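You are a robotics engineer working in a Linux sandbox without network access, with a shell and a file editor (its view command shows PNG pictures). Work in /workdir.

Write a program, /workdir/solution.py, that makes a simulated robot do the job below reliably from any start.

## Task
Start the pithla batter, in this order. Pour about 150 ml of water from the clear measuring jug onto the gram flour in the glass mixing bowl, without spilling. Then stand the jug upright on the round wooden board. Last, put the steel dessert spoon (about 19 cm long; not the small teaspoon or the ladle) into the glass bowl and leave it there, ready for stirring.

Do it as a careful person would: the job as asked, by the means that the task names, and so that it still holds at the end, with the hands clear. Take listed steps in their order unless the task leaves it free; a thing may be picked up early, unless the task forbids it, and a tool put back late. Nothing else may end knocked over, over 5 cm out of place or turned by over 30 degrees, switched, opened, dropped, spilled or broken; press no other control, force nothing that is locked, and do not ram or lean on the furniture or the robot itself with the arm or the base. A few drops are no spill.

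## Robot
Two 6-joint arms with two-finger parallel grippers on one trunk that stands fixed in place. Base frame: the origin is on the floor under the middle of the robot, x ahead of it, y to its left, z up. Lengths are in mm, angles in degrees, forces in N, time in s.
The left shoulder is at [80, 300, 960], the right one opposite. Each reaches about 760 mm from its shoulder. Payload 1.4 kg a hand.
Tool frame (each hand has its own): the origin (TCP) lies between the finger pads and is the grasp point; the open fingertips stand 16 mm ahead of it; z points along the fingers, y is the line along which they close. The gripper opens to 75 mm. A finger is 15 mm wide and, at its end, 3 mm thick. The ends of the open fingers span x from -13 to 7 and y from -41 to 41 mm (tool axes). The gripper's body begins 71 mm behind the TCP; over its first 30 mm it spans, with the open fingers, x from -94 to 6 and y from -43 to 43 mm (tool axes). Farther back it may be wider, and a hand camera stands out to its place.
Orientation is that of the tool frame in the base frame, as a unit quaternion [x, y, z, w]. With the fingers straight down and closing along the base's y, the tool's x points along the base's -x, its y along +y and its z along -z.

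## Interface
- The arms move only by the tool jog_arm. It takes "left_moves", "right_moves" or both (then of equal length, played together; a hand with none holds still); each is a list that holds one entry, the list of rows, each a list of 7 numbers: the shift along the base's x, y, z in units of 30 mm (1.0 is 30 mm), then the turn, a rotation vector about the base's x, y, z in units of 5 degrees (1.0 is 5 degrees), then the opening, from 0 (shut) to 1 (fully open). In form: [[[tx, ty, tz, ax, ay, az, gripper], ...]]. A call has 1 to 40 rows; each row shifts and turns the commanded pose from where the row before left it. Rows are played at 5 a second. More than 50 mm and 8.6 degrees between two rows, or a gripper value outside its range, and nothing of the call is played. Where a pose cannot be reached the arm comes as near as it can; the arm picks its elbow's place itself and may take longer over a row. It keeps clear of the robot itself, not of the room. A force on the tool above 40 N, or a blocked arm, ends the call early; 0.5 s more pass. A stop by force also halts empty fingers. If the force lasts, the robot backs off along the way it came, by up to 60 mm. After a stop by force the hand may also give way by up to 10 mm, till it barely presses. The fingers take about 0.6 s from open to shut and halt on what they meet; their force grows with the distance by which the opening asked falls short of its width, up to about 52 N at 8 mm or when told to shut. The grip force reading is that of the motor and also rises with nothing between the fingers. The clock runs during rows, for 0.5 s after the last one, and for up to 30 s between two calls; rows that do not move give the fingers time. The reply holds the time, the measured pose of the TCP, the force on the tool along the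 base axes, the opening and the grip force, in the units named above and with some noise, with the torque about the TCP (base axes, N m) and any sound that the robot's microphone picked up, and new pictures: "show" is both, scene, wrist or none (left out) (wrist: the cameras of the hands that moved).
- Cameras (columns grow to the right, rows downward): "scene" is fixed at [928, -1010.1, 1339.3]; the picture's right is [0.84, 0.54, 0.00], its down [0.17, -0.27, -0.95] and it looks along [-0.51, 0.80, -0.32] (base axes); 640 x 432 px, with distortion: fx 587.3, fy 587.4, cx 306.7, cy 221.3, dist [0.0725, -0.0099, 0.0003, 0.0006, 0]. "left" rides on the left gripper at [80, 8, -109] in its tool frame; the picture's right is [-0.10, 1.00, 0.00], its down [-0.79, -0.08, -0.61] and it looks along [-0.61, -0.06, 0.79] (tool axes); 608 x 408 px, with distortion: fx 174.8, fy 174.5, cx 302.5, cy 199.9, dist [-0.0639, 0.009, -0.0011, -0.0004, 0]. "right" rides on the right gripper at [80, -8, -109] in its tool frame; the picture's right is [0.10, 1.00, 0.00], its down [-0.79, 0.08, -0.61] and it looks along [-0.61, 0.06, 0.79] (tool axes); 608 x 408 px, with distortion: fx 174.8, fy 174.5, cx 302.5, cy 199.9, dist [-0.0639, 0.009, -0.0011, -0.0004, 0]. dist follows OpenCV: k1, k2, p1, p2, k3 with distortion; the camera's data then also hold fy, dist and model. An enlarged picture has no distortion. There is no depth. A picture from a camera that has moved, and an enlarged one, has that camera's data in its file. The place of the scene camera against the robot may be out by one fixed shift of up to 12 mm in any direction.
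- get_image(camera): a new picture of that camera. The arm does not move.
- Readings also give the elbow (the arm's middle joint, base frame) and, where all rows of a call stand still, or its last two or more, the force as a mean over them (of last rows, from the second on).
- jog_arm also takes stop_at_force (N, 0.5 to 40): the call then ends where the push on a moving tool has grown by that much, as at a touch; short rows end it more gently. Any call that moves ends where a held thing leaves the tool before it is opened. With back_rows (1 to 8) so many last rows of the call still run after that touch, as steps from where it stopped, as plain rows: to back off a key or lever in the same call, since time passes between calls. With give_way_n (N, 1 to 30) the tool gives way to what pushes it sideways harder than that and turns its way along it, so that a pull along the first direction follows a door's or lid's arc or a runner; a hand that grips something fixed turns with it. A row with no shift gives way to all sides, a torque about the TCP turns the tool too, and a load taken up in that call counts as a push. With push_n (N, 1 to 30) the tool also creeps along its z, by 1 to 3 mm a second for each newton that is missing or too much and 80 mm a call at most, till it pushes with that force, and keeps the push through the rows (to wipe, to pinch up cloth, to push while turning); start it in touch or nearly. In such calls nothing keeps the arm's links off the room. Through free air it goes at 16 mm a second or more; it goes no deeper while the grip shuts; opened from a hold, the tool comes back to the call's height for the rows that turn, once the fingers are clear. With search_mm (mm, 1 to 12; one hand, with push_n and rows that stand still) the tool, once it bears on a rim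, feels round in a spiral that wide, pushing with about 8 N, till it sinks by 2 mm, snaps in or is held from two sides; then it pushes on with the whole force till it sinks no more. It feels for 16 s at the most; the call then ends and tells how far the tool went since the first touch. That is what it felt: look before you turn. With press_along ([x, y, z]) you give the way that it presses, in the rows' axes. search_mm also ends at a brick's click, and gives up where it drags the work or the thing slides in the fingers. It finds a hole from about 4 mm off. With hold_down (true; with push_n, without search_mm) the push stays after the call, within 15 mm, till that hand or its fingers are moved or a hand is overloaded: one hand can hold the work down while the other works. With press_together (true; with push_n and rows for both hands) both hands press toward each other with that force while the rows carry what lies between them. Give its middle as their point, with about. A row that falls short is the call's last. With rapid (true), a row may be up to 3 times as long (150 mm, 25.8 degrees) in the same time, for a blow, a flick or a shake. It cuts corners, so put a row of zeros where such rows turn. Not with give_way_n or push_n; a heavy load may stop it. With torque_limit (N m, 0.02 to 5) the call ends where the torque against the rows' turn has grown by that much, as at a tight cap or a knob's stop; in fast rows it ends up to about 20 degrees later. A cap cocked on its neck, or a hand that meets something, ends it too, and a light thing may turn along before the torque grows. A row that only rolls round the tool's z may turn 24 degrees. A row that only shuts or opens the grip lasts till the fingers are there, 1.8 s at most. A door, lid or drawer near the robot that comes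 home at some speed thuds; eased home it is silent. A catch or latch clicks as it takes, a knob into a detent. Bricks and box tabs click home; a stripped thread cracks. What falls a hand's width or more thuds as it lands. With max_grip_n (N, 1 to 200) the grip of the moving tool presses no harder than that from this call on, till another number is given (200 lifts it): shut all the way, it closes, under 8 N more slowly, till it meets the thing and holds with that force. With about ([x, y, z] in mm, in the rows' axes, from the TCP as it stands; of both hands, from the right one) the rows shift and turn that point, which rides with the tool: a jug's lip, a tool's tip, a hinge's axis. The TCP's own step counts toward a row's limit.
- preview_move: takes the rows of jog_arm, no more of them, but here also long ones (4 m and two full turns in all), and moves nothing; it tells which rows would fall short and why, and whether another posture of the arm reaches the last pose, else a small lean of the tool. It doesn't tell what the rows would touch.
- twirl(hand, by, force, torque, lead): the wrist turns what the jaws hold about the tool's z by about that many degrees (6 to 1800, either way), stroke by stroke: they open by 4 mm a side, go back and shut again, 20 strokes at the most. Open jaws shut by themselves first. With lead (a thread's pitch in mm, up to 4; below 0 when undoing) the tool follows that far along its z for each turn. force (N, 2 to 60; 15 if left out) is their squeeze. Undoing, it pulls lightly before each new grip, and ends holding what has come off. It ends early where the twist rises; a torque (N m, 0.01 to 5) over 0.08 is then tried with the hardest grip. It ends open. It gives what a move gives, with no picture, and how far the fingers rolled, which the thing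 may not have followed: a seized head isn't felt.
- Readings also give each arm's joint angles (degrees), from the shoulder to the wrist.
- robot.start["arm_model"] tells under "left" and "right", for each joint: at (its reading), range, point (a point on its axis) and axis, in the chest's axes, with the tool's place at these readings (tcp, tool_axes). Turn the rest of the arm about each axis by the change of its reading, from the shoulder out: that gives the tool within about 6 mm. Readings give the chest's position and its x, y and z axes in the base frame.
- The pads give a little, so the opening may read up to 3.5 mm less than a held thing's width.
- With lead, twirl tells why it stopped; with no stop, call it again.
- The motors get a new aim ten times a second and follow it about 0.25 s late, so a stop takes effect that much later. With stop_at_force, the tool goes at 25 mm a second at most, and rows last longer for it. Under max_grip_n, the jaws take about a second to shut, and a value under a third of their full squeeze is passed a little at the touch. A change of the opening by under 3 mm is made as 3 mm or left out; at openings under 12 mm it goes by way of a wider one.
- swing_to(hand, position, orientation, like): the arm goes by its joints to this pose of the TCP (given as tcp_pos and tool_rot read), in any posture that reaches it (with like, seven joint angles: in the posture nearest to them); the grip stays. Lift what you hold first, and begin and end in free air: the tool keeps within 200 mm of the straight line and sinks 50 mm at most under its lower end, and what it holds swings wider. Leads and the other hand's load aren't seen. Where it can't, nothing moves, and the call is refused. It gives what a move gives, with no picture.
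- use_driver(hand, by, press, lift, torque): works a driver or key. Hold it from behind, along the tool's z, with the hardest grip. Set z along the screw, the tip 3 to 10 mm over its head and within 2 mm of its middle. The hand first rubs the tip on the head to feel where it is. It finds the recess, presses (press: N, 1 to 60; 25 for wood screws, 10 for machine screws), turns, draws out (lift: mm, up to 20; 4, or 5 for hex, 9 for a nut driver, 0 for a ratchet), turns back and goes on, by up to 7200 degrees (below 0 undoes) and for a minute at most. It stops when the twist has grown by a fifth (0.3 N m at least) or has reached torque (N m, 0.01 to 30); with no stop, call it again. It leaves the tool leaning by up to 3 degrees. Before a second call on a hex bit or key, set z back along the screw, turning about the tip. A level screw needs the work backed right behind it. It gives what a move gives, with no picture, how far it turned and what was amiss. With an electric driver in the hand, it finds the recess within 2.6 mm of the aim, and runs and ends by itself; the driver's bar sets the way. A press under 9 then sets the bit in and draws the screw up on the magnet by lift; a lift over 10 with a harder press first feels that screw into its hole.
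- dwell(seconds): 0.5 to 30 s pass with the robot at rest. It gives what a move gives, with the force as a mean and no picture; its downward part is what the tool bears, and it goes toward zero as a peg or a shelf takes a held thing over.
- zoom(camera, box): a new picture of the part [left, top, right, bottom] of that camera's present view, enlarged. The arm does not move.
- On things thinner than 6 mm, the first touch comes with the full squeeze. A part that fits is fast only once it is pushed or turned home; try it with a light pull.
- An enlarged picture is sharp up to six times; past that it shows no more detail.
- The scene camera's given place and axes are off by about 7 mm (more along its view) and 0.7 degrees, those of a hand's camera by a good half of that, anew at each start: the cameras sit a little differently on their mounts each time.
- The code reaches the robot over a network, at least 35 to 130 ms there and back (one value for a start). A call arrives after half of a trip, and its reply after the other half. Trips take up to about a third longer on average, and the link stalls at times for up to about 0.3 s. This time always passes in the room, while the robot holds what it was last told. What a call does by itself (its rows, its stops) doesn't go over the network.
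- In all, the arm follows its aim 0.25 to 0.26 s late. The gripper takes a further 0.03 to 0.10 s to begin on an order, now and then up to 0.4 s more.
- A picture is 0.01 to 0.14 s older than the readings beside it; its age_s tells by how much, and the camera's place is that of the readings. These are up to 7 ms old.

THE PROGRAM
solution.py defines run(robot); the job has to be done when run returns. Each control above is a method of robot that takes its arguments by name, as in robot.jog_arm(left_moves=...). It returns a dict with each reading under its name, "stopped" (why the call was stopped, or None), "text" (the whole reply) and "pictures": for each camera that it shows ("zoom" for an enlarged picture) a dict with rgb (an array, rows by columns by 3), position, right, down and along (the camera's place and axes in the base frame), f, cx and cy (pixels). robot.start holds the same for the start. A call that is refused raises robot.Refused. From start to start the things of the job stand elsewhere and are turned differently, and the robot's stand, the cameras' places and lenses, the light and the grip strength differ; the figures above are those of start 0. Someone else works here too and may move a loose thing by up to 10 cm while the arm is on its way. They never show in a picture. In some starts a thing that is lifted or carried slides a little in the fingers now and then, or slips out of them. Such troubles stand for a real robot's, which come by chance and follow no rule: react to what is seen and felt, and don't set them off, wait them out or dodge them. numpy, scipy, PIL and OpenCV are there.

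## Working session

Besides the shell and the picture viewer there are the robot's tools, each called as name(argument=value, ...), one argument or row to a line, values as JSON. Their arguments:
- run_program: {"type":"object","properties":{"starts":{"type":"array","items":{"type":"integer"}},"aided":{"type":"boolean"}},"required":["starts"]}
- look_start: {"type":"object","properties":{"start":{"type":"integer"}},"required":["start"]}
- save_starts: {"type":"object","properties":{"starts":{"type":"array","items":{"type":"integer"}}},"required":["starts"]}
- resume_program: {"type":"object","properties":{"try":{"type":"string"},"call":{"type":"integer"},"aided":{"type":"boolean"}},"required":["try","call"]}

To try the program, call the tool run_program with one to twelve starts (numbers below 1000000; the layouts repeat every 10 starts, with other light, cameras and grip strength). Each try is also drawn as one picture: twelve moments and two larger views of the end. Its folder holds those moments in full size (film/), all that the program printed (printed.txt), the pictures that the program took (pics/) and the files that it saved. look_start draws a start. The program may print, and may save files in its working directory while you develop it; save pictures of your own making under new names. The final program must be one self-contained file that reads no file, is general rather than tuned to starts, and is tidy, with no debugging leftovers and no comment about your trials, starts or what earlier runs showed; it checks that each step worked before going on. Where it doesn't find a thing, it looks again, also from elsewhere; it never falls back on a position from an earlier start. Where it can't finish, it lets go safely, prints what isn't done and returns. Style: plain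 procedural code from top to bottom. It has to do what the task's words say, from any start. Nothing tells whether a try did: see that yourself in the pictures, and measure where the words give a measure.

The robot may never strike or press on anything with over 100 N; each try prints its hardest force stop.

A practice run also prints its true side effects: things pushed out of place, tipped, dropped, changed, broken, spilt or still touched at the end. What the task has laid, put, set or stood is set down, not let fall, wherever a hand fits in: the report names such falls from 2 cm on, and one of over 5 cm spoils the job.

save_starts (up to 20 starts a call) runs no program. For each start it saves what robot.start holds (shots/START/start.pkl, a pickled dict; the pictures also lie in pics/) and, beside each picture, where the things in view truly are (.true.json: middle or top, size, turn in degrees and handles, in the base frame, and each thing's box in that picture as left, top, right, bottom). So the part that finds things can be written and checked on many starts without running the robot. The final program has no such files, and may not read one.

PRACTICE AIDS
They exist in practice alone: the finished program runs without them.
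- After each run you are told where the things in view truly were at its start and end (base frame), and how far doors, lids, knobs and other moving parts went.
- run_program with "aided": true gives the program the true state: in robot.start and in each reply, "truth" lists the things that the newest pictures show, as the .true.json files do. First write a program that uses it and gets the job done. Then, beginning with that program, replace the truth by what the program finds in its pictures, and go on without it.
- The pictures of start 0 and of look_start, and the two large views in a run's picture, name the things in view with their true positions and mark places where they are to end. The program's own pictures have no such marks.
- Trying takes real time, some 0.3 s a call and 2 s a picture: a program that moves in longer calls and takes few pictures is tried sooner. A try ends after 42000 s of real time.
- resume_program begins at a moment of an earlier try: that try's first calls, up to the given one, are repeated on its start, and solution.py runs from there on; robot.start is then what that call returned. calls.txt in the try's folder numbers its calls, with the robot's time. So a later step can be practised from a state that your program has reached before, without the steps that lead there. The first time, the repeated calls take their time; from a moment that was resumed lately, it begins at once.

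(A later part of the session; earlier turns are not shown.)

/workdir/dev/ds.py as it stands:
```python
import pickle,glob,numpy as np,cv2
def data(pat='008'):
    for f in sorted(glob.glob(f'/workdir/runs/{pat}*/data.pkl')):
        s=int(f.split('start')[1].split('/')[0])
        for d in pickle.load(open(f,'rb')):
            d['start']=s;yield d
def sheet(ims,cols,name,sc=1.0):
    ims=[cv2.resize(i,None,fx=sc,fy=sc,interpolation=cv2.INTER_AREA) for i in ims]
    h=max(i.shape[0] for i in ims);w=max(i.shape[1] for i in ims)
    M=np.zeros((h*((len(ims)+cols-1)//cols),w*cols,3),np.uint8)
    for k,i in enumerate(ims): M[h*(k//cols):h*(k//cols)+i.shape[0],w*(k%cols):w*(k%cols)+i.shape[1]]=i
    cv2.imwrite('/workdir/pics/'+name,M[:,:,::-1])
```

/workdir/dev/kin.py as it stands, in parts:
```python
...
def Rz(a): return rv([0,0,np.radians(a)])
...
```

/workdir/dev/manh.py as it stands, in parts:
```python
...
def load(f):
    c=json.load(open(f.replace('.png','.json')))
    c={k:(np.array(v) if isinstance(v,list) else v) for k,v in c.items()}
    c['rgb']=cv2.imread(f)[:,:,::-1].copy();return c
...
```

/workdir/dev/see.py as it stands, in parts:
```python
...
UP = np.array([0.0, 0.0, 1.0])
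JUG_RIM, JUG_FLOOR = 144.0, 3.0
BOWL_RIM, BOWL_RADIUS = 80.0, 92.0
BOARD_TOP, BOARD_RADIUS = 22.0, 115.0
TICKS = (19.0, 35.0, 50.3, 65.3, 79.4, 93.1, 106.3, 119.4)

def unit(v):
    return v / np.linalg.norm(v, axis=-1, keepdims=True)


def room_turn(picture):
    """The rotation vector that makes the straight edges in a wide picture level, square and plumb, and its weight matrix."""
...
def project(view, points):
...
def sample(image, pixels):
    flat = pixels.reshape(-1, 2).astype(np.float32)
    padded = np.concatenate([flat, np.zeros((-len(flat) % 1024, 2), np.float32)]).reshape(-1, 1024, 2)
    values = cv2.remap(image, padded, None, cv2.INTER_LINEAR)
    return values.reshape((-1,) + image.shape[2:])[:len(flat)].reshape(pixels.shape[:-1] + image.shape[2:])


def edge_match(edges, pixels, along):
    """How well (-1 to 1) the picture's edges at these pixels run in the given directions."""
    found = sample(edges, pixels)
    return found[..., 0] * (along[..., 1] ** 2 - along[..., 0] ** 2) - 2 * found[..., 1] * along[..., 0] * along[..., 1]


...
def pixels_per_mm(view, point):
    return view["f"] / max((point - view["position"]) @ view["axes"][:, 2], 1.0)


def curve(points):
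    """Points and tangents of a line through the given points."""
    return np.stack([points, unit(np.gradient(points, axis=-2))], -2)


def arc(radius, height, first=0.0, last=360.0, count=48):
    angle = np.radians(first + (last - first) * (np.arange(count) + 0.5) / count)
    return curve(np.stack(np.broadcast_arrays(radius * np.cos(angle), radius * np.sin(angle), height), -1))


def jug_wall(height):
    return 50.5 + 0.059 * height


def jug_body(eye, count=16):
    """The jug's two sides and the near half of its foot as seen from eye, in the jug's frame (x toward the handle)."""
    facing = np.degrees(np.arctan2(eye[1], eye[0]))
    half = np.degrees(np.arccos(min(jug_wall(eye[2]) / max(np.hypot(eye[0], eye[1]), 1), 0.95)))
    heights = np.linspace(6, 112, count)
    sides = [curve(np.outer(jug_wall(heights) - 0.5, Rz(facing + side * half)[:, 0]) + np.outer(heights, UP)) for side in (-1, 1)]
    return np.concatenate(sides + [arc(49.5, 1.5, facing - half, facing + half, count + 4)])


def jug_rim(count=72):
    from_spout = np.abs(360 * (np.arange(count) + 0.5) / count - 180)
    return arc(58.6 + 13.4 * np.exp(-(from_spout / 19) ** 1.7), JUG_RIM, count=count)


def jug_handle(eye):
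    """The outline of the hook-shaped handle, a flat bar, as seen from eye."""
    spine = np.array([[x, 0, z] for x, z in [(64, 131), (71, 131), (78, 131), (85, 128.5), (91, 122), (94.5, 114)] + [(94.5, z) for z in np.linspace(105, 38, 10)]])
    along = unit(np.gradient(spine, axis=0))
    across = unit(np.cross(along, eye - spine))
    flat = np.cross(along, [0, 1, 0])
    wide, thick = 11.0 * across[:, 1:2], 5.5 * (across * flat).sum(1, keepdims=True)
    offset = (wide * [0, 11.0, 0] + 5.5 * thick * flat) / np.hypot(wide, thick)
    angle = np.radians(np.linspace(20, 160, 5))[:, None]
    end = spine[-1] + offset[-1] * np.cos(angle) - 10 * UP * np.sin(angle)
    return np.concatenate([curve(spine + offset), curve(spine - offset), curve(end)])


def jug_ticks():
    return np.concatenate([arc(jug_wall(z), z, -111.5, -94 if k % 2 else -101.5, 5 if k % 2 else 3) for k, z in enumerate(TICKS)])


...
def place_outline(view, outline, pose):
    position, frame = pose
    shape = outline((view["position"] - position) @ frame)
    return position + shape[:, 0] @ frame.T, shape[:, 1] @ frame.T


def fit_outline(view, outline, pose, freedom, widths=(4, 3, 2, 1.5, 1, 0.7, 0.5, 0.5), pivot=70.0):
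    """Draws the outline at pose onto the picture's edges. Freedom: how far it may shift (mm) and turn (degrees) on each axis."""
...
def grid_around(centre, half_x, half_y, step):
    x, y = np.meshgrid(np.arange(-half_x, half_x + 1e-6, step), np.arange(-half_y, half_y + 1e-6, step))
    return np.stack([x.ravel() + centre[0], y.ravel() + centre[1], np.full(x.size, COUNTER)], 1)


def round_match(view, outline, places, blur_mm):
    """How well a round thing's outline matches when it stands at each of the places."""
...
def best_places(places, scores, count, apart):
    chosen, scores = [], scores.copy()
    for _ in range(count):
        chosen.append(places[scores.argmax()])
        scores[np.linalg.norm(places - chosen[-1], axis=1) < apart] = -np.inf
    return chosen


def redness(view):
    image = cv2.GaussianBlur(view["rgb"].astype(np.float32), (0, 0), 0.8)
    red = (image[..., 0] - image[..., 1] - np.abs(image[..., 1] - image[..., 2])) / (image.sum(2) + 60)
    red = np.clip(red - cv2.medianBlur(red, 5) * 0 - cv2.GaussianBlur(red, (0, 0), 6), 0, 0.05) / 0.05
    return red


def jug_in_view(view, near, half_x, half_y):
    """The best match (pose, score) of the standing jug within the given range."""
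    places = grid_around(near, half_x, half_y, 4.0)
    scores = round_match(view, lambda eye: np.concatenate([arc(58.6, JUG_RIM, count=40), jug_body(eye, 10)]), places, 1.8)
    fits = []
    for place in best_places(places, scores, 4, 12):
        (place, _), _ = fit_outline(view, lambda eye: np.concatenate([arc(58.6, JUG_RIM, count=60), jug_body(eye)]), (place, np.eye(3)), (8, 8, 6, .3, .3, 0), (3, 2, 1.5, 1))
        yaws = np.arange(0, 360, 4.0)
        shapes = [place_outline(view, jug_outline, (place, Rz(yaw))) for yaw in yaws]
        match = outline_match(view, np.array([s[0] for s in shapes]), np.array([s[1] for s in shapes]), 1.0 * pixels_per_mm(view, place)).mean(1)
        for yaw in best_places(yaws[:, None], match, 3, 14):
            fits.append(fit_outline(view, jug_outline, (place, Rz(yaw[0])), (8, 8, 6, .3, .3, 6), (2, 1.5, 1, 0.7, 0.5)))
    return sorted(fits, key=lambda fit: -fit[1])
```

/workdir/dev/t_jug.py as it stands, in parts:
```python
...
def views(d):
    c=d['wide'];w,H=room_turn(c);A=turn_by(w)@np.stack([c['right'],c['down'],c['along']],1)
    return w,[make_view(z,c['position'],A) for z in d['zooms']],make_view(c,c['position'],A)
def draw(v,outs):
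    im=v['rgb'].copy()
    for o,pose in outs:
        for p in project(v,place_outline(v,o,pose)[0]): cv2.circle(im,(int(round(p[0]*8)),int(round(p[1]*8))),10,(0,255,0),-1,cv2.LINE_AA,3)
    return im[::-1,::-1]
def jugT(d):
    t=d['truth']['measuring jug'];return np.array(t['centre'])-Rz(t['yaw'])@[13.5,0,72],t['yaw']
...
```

View /workdir/pics/m.png

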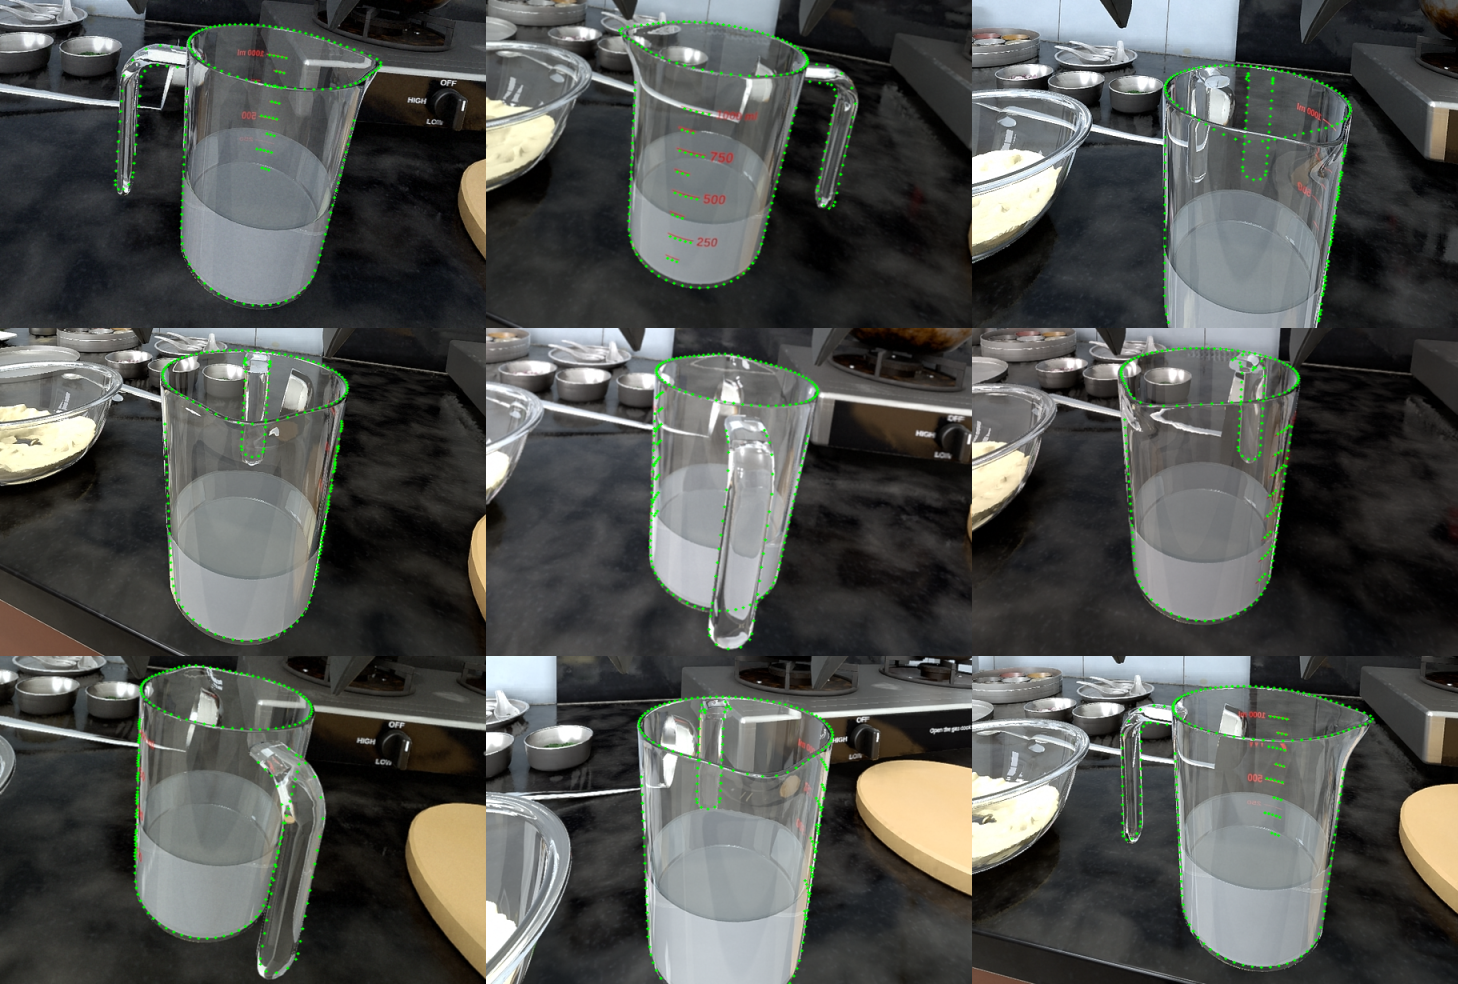

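```bash
cd /workdir/dev
cat > t_shape.py <<'E'
from t_jug import *
from scipy.optimize import minimize
names='rimr sp_a sp_w sp_e sp_z w0 w1 footr footz hx hz hw ht hb hx2 tz0 tz1 tr'.split()
p0=np.array([58.6,13.4,19,1.7,0,50,58.5,49.5,1.5,94.5,131,11,5.5,38,94.5,0,0,0.])
sc=np.array([1,1,3,.3,1,1,1,1,1,1,1,1,1,2,1,.5,.5,.5])
def mk(p):
    P=dict(zip(names,p))
    def o(eye):
        n=90;fs=np.abs(360*(np.arange(n)+.5)/n-180);b=np.exp(-(fs/P['sp_w'])**P['sp_e'])
        rim=arc(P['rimr']+P['sp_a']*b,144+P['sp_z']*b,count=n)
        facing=np.degrees(np.arctan2(eye[1],eye[0]));half=np.degrees(np.arccos(min(jug_wall(eye[2])/np.hypot(eye[0],eye[1]),.95)))
        h=np.linspace(6,112,20);r=P['w0']+(P['w1']-P['w0'])*h/144
        sides=[curve(np.outer(r,Rz(facing+s*half)[:,0])+np.outer(h,UP)) for s in(-1,1)]
        foot=arc(P['footr'],P['footz'],facing-half,facing+half,24)
        X,Z=P['hx'],P['hz']
        spine=np.array([[x,0,z] for x,z in [(64,Z),(71,Z),(X-16.5,Z),(X-9.5,Z-2.5),(X-3.5,Z-9),(X,Z-17)]+list(zip(np.linspace(X,P['hx2'],10),np.linspace(105,P['hb'],10)))])
        along=unit(np.gradient(spine,axis=0));across=unit(np.cross(along,eye-spine));flat=np.cross(along,[0,1,0])
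        wide,thick=P['hw']*across[:,1:2],P['ht']*(across*flat).sum(1,keepdims=True)
        off=(wide*[0,P['hw'],0]+P['ht']*thick*flat)/np.hypot(wide,thick)
        a=np.radians(np.linspace(20,160,5))[:,None];end=spine[-1]+off[-1]*np.cos(a)-10*UP*np.sin(a)
        tk=[arc(jug_wall(z)+P['tr'],z+P['tz0']+(P['tz1']-P['tz0'])*k/7,-111.5,-94 if k%2 else -101.5,5 if k%2 else 3) for k,z in enumerate(TICKS)]
        return np.concatenate([rim,*sides,foot,curve(spine+off),curve(spine-off),curve(end),*tk])
    return o
V=[]
for d in data():
    if d['tag'] not in ('jugR0','jugR1','jugL0','jugR2'): continue
    w,vs,wv=views(d);v=vs[-1];A,yaw=jugT(d)
    pl=jug_in_view(v,A,24,24)[0][0][0]
    v['b']=cv2.GaussianBlur(v['edges'],(0,0),1.2)
    V.append([v,(pl,Rz(yaw)),A])
p=p0.copy()
def tot(p):
    o=mk(p);s=0
    for v,pose,A in V:
        P,T=place_outline(v,o,pose);px=project(v,P);s+=edge_match(v['b'],px,unit(project(v,P+T)-px)).mean()
    return -s/len(V)
for it in range(5):
    for x in V: x[1]=fit_outline(x[0],mk(p),x[1],(8,8,8,.3,.3,3),(1.5,1,.7,.5,.5))[0]
    for k in range(len(p)):
        c=np.linspace(-2,2,9)*sc[k]*(1 if it<2 else .5);f=[tot(p+np.eye(len(p))[k]*x) for x in c];p[k]+=c[np.argmin(f)]
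    print(it,'%.3f'%tot(p),{n:round(float(x),2) for n,x in zip(names,p)},np.mean([x[1][0]-x[2] for x in V],0),flush=True)
E
time python3 t_shape.py
```

```text
0 -0.596 {'rimr': 58.6, 'sp_a': 12.9, 'sp_w': 19.0, 'sp_e': 1.7, 'sp_z': 0.0, 'w0': 50.5, 'w1': 58.5, 'footr': 49.5, 'footz': 1.5, 'hx': 95.0, 'hz': 132.5, 'hw': 11.0, 'ht': 5.0, 'hb': 38.0, 'hx2': 94.0, 'tz0': 0.5, 'tz1': -0.25, 'tr': 0.0} [1.6 0.9 3.2]
1 -0.604 {'rimr': 58.6, 'sp_a': 12.4, 'sp_w': 19.0, 'sp_e': 1.85, 'sp_z': 0.0, 'w0': 50.5, 'w1': 59.0, 'footr': 49.5, 'footz': 2.0, 'hx': 95.5, 'hz': 132.5, 'hw': 11.0, 'ht': 5.0, 'hb': 37.0, 'hx2': 93.5, 'tz0': 0.75, 'tz1': -0.25, 'tr': 0.0} [1.5 0.8 3.2]
2 -0.609 {'rimr': 58.6, 'sp_a': 12.15, 'sp_w': 18.25, 'sp_e': 1.85, 'sp_z': 0.0, 'w0': 50.5, 'w1': 59.0, 'footr': 49.5, 'footz': 2.25, 'hx': 95.75, 'hz': 132.5, 'hw': 11.0, 'ht': 5.25, 'hb': 36.0, 'hx2': 93.25, 'tz0': 0.88, 'tz1': -0.38, 'tr': 0.0} [1.3 0.8 3.3]
3 -0.611 {'rimr': 58.6, 'sp_a': 11.9, 'sp_w': 18.25, 'sp_e': 1.92, 'sp_z': 0.0, 'w0': 50.5, 'w1': 59.0, 'footr': 49.5, 'footz': 2.25, 'hx': 95.75, 'hz': 132.5, 'hw': 11.0, 'ht': 5.5, 'hb': 35.5, 'hx2': 93.0, 'tz0': 1.12, 'tz1': -0.38, 'tr': 0.0} [1.3 0.7 3.3]
4 -0.612 {'rimr': 58.6, 'sp_a': 11.65, 'sp_w': 18.25, 'sp_e': 2.0, 'sp_z': 0.0, 'w0': 50.5, 'w1': 59.0, 'footr': 49.5, 'footz': 2.25, 'hx': 95.75, 'hz': 132.5, 'hw': 11.0, 'ht': 5.5, 'hb': 35.0, 'hx2': 93.0, 'tz0': 1.25, 'tz1': -0.38, 'tr': 0.0} [1.3 0.7 3.2]
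real	1m11.869s
user	1m8.669s
sys	0m0.503s
```

```bash
cd /workdir/dev; python3 - <<'E'
s=open('see.py').read()
s=s.replace("TICKS = (19.0, 35.0, 50.3, 65.3, 79.4, 93.1, 106.3, 119.4)","TICKS = (20.2, 36.0, 51.1, 65.9, 79.7, 93.2, 106.2, 119.0)")
s=s.replace("JUG_RIM, JUG_FLOOR = 144.0, 3.0","JUG_RIM, JUG_FLOOR = 144.0, 3.9")
s=s.replace("np.outer(jug_wall(heights) - 0.5,","np.outer(jug_wall(heights),").replace("arc(49.5, 1.5,","arc(49.5, 2.2,")
s=s.replace("58.6 + 13.4 * np.exp(-(from_spout / 19) ** 1.7)","58.6 + 11.7 * np.exp(-(from_spout / 18.3) ** 2)")
s=s.replace("[(64, 131), (71, 131), (78, 131), (85, 128.5), (91, 122), (94.5, 114)] + [(94.5, z) for z in np.linspace(105, 38, 10)]])","[(64, 132.5), (71, 132.5), (79, 132.5), (86, 130), (92, 123.5), (95.7, 115.5)]\n                      + list(zip(np.linspace(95.7, 93, 10), np.linspace(105, 35, 10)))])")
a=s.index('def redness')
s=s[:a]+'''def redness(view):
    """Thin red print, 0 to 1."""
    image = cv2.GaussianBlur(view["rgb"].astype(np.float32), (0, 0), 1.0)
    red = (image[..., 0] - image[..., 1] - np.abs(image[..., 1] - image[..., 2])) / (image.sum(2) + 60)
    return np.clip((np.minimum(red, cv2.morphologyEx(red, cv2.MORPH_TOPHAT, np.ones((11, 11), np.uint8))) - 0.008) / 0.03, 0, 1)


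def jug_print():
    """Points on the red scale and its numbers."""
    numbers = [arc(jug_wall(z), z + rise, -91, -77.5, 3) for z in TICKS[1::2] for rise in (-1.5, 1.5)]
    return np.concatenate([jug_ticks()] + numbers)[:, 0]


def jug_round(eye):
    return np.concatenate([arc(58.6, JUG_RIM, count=48), jug_body(eye, 12)])


def jug_place(view, places):
    """Where among the places the jug stands, whichever way it is turned, and how well it matches."""
    scores = round_match(view, jug_round, places, 1.8)
    fits = [fit_outline(view, jug_round, (place, np.eye(3)), (8, 8, 6, 0.3, 0.3, 0), (3, 2, 1.5, 1, 0.7)) for place in best_places(places, scores, 5, 10)]
    (place, _), score = max(fits, key=lambda fit: fit[1])
    return place, score


def jug_turn_votes(view, place):
    """For each of YAWS, the evidence of spout, handle and red scale that the handle points that way."""
    scale, votes = pixels_per_mm(view, place + 70 * UP), []
    edges = cv2.GaussianBlur(view["edges"], (0, 0), 0.5 * scale)
    red = cv2.GaussianBlur(cv2.dilate(redness(view), np.ones((3, 3), np.uint8)), (0, 0), 0.7 * scale)
    marks, each = jug_print(), np.arange(72)
    spout = np.abs(each - 35.5) < 5
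    for yaw in YAWS:
        pose, _ = fit_outline(view, lambda eye: np.concatenate([jug_rim(), jug_body(eye, 10)]), (place, Rz(yaw)), (3, 3, 3, 0.3, 0.3, 0), (1.5, 0.8))
        points, tangents = place_outline(view, lambda eye: np.concatenate([jug_rim(), jug_handle(eye)]), pose)
        pixels = project(view, points)
        match = edge_match(edges, pixels, unit(project(view, points + tangents) - pixels + 1e-9))
        votes.append([match[:72].mean(), match[:72][spout].mean(), match[72:].mean(), sample(red, project(view, pose[0] + marks @ pose[1].T)).mean()])
    return np.array(votes)
'''
s=s.replace("TICKS =","YAWS = np.arange(0, 360, 4.0)\nTICKS =")
open('see.py','w').write(s)
E
cat > t_yaw.py <<'E'
from t_jug import *
out=[]
for d in data():
    if d['tag'] not in ('surveyR','surveyL','jugR0','jugR1','jugL0','jugR2'): continue
    w,vs,wv=views(d);v=vs[0] if d['tag']=='surveyL' else vs[-1];A,yaw=jugT(d)
    p,s=jug_place(v,grid_around(A,100,100,4))
    out.append(dict(start=d['start'],tag=d['tag'],hand=d['hand'],w=w,dp=p-A,s=s,votes=jug_turn_votes(v,p),yaw=yaw,tcp=d['tcp'],C=v['position'],q=d['q']))
pickle.dump(out,open('yaw.pkl','wb'))
E
time python3 t_yaw.py; cat > t_yaw2.py <<'E'
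from t_jug import *
O=pickle.load(open('yaw.pkl','rb'))
print('bad',[(o['start'],o['tag'],round(o['s'],2)) for o in O if np.linalg.norm(o['dp'])>25])
O=[o for o in O if np.linalg.norm(o['dp'])<25];print(len(O),'scores',np.sort([o['s'] for o in O])[:8].round(2).tolist())
dp=np.array([o['dp'] for o in O]);print('raw',dp.mean(0),dp.std(0))
for zz in (0,-40,-80,-120):
  for xx in (0,-43):
    r=np.array([o['dp']+np.cross(o['w'],o['C']-o['tcp'][0]-o['tcp'][1]@[xx,0,zz]) for o in O]);print(zz,xx,r.mean(0),r.std(0))
for W in [(1,0,0,0),(0,1,0,0),(0,0,1,0),(0,0,0,1),(2,.5,1,1),(2,.5,1,2),(3,.5,.7,1.5),(1,.5,1,1.5)]:
    M=[]
    for o in O:
        v=o['votes']@W;e=np.abs((YAWS-o['yaw']+180)%360-180);M.append(v[e<9].max()-v[e>18].max())
    print(W,(np.array(M)<0).sum(),np.sort(M)[:9].round(2).tolist(),np.median(M).round(2))
E
python3 t_yaw2.py
```

```text
bad [(25, 'jugR2', np.float64(0.43))]
50 scores [0.49, 0.51, 0.54, 0.56, 0.59, 0.6, 0.6, 0.6]
raw [1.1 0.6 3.1] [6.1 6.3 2.6]
0 0 [ 1.6 -1.5  2.9] [5.3 5.2 6.3]
0 -43 [ 1.9 -2.2  2.8] [6.  5.  7.5]
-40 0 [ 1.6 -1.2  2.9] [5.9 4.8 5.4]
-40 -43 [ 1.9 -2.   2.9] [6.7 4.6 6.5]
-80 0 [ 1.7 -1.   3. ] [6.6 4.6 4.6]
-80 -43 [ 1.9 -1.7  2.9] [7.5 4.5 5.7]
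-120 0 [ 1.7 -0.7  3. ] [7.5 4.6 3.8]
-120 -43 [ 2.  -1.5  3. ] [8.3 4.4 4.8]
(1, 0, 0, 0) 8 [-0.07, -0.05, -0.05, -0.05, -0.01, -0.01, -0.01, -0.0, 0.01] 0.08
(0, 1, 0, 0) 22 [-0.66, -0.54, -0.51, -0.24, -0.18, -0.17, -0.15, -0.14, -0.13] 0.07
(0, 0, 1, 0) 7 [-0.26, -0.11, -0.09, -0.08, -0.04, -0.03, -0.03, 0.01, 0.03] 0.16
(0, 0, 0, 1) 0 [0.01, 0.01, 0.03, 0.04, 0.06, 0.06, 0.07, 0.09, 0.09] 0.32
(2, 0.5, 1, 1) 1 [-0.06, 0.26, 0.44, 0.45, 0.45, 0.46, 0.47, 0.49, 0.57] 1.11
(2, 0.5, 1, 2) 1 [-0.02, 0.48, 0.49, 0.49, 0.51, 0.52, 0.6, 0.69, 0.74] 1.46
(3, 0.5, 0.7, 1.5) 1 [-0.11, 0.28, 0.41, 0.42, 0.46, 0.57, 0.58, 0.64, 0.65] 1.25
(1, 0.5, 1, 1.5) 0 [0.02, 0.37, 0.37, 0.39, 0.43, 0.46, 0.49, 0.5, 0.62] 1.2
real	0m42.410s
user	0m42.536s
sys	0m0.446s
```

```bash
cd /workdir/dev
cat > t_off.py <<'E'
from t_jug import *
from kin import *
D={}
for d in data():
    w,H=room_turn(d['wide']);D.setdefault((d['start'],d['hand']),[]).append((d['tag'],w,H,d['q'],d['tcp']))
def basis(hand,q,R):
    s=1 if hand=='left' else -1;az=-s*q[0];n=Rz(az)[:,1];z=R[:,2]
    return np.stack([UP,n,unit(np.cross(n,z)),z],1)
for k,L in D.items():
    Hs=np.eye(4)*1e-3;b=np.zeros(4)
    Bs=[basis(k[1],q,t[1]) for _,w,H,q,t in L]
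    x=np.linalg.solve(sum(B.T@B for B in Bs)+np.eye(4)*.02,sum(B.T@l[1] for B,l in zip(Bs,L)))
    r=np.degrees([l[1]-B@x for B,l in zip(Bs,L)])
    print(k,np.degrees(x),'res',np.linalg.norm(r,axis=1),'sd',np.degrees([np.linalg.eigvalsh(l[2])[0]**-.5 for l in L]).max().round(2))
E
python3 t_off.py
```

```text
(20, 'right') [-0.4  0.2 -1.5 -4.5] res [0.3 0.9 0.3 0.4 0.2 0.8] sd 0.24
(20, 'left') [0.4 1.3 2.8 0.4] res [0.1 0.5 0.3 0.4] sd 0.29
(21, 'right') [-0.1 -0.2 -0.8 -6.3] res [0.4 0.6 0.3 0.3 0.6] sd 0.17
(21, 'left') [ 1.2 -0.4 -0.9  0.5] res [0.5 0.4 0.2 0.3] sd 0.26
(22, 'right') [ 0.1 -4.8  1.  -2.7] res [0.4 0.5 0.1 0.4 0.3 0.4] sd 0.18
(22, 'left') [ 2.   1.   1.4 -0.1] res [0.2 0.4 0.4 0.4 0.2] sd 0.28
(23, 'right') [-0.4  0.1 -2.5 -0.8] res [0.4 0.5 0.3 0.3 0.5] sd 0.15
(23, 'left') [ 0.4 -0.9  0.  -0.6] res [0.2 0.2 0.1 0.1 0.2] sd 0.22
(24, 'right') [-0.5 -0.3  0.4 -3.5] res [0.3 0.8 0.2 0.3 0.2 0.7] sd 0.2
(24, 'left') [0.7 4.9 1.6 1.9] res [0.3 0.5 0.1 0.2 0.1] sd 0.34
(25, 'right') [-0.4  0.9 -2.4  2. ] res [0.6 0.9 0.3 0.7 0.5 0.7] sd 0.18
(25, 'left') [ 1.3 -3.9  0.7 -0.9] res [0.2 0.3 0.2 0.1 0.3] sd 0.27
(26, 'right') [-0.5  2.8  0.9 -1.6] res [0.3 0.4 0.2 0.2 0.3 0.5] sd 0.26
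(26, 'left') [ 1.1 -2.3 -0.2 -1.6] res [0.4 0.3] sd 0.32
(28, 'right') [ 0.2 -0.2  1.3  3. ] res [0.2 0.5 0.1 0.4 0.2 0.5] sd 0.27
(28, 'left') [-0.3  0.5 -0.4  1.5] res [0.1 0.2 0.1] sd 0.27
(29, 'right') [-0.  -1.6 -1.3  0.7] res [0.3 0.5 0.3 0.1 0.3 0.3] sd 0.16
(29, 'left') [ 2.6  2.5  0.8 -0.2] res [0.4 0.5 0.3 0.2 0.4] sd 0.21
```

```bash
cd /workdir; ls; ls dev runs; cat solution.py
```

```text
dev
pics
runs
shots
solution.py
start0
tab.py
dev:
__pycache__
count
ds.py
feas.py
fitjug0.py
fitjug1.py
kin.py
last.sh
lib.py
manh.py
mont.py
see.py
t_jug.py
t_off.py
t_shape.py
t_yaw.py
t_yaw2.py
yaw.pkl

runs:
002_start8
003_start8
004_start6
005_start12
005_start14
005_start16
005_start18
005_start6
005_start8
006_start1
006_start11
006_start6
007_start11
007_start21
007_start6
008_start20
008_start21
008_start22
008_start23
008_start24
008_start25
008_start26
008_start28
008_start29
import sys; sys.path.insert(0,'/workdir/dev')
from lib import *
def run(robot):
    data=[]
    def T(name):
        return known[name]
    known={t['name']:t for t in robot.start['truth']}
    def shot(a,tag,P,Q,zs):
        if ik(a.hand,np.array(P,float),Q)[1]<4: log('skip',tag);return
        a.jgo(P,Q);r=a.wait(2,show='wrist');c=r['pictures'][a.hand]
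        known.update({t['name']:t for t in r['truth']})
        Z=[]
        for X,rad in zs:
            try: Z.append(zoom_at(robot,a.hand,c,X,rad)['pictures']['zoom'])
            except Exception as e: log(tag,e)
        data.append(dict(tag=tag,hand=a.hand,q=a.q(),tcp=a.meas(),wide=c,zooms=Z,truth=dict(known)))
    R=Arm(robot,'right');L=Arm(robot,'left')
    for a in (R,L): a.go([290,a.p[1],1000]);
    shot(R,'surveyR',[300,-250,1150],tool(10,52),[([500,-400,900],200),([500,-100,900],200)])
    shot(L,'surveyL',[300,250,1150],tool(-10,52),[([500,100,900],200),([500,400,900],200)])
    L.jgo([250,400,1100],tool(10,60))
    J=lambda:np.array(T('measuring jug')['centre']);B=lambda:np.array(T('glass mixing bowl')['centre'])
    shot(R,'board',*look_pose('right',T('round rolling board')['centre'],380,50),[(T('round rolling board')['centre'],150)])
    shot(R,'jugR0',*look_pose('right',J(),320,38),[(J(),125)])
    shot(R,'jugR1',*look_pose('right',J(),270,32,-25),[(J(),120)])
    shot(R,'jugR2',*look_pose('right',J(),230,28,20),[(J(),115)])
    shot(R,'bowlR',*look_pose('right',B(),400,38),[(B(),130)])
    R.jgo([250,-400,1100],tool(-10,60))
    shot(L,'jugL0',*look_pose('left',J(),320,38),[(J(),125)])
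    shot(L,'bowlL',*look_pose('left',B(),350,50),[(B(),130)])
    S=lambda:np.array(T('spoon')['centre'])
    shot(L,'spoon0',*look_pose('left',S(),330,55),[(S(),130)])
    shot(L,'spoon1',*look_pose('left',S(),230,52),[(S(),120)])
    pickle.dump(data,open('data.pkl','wb'))
```

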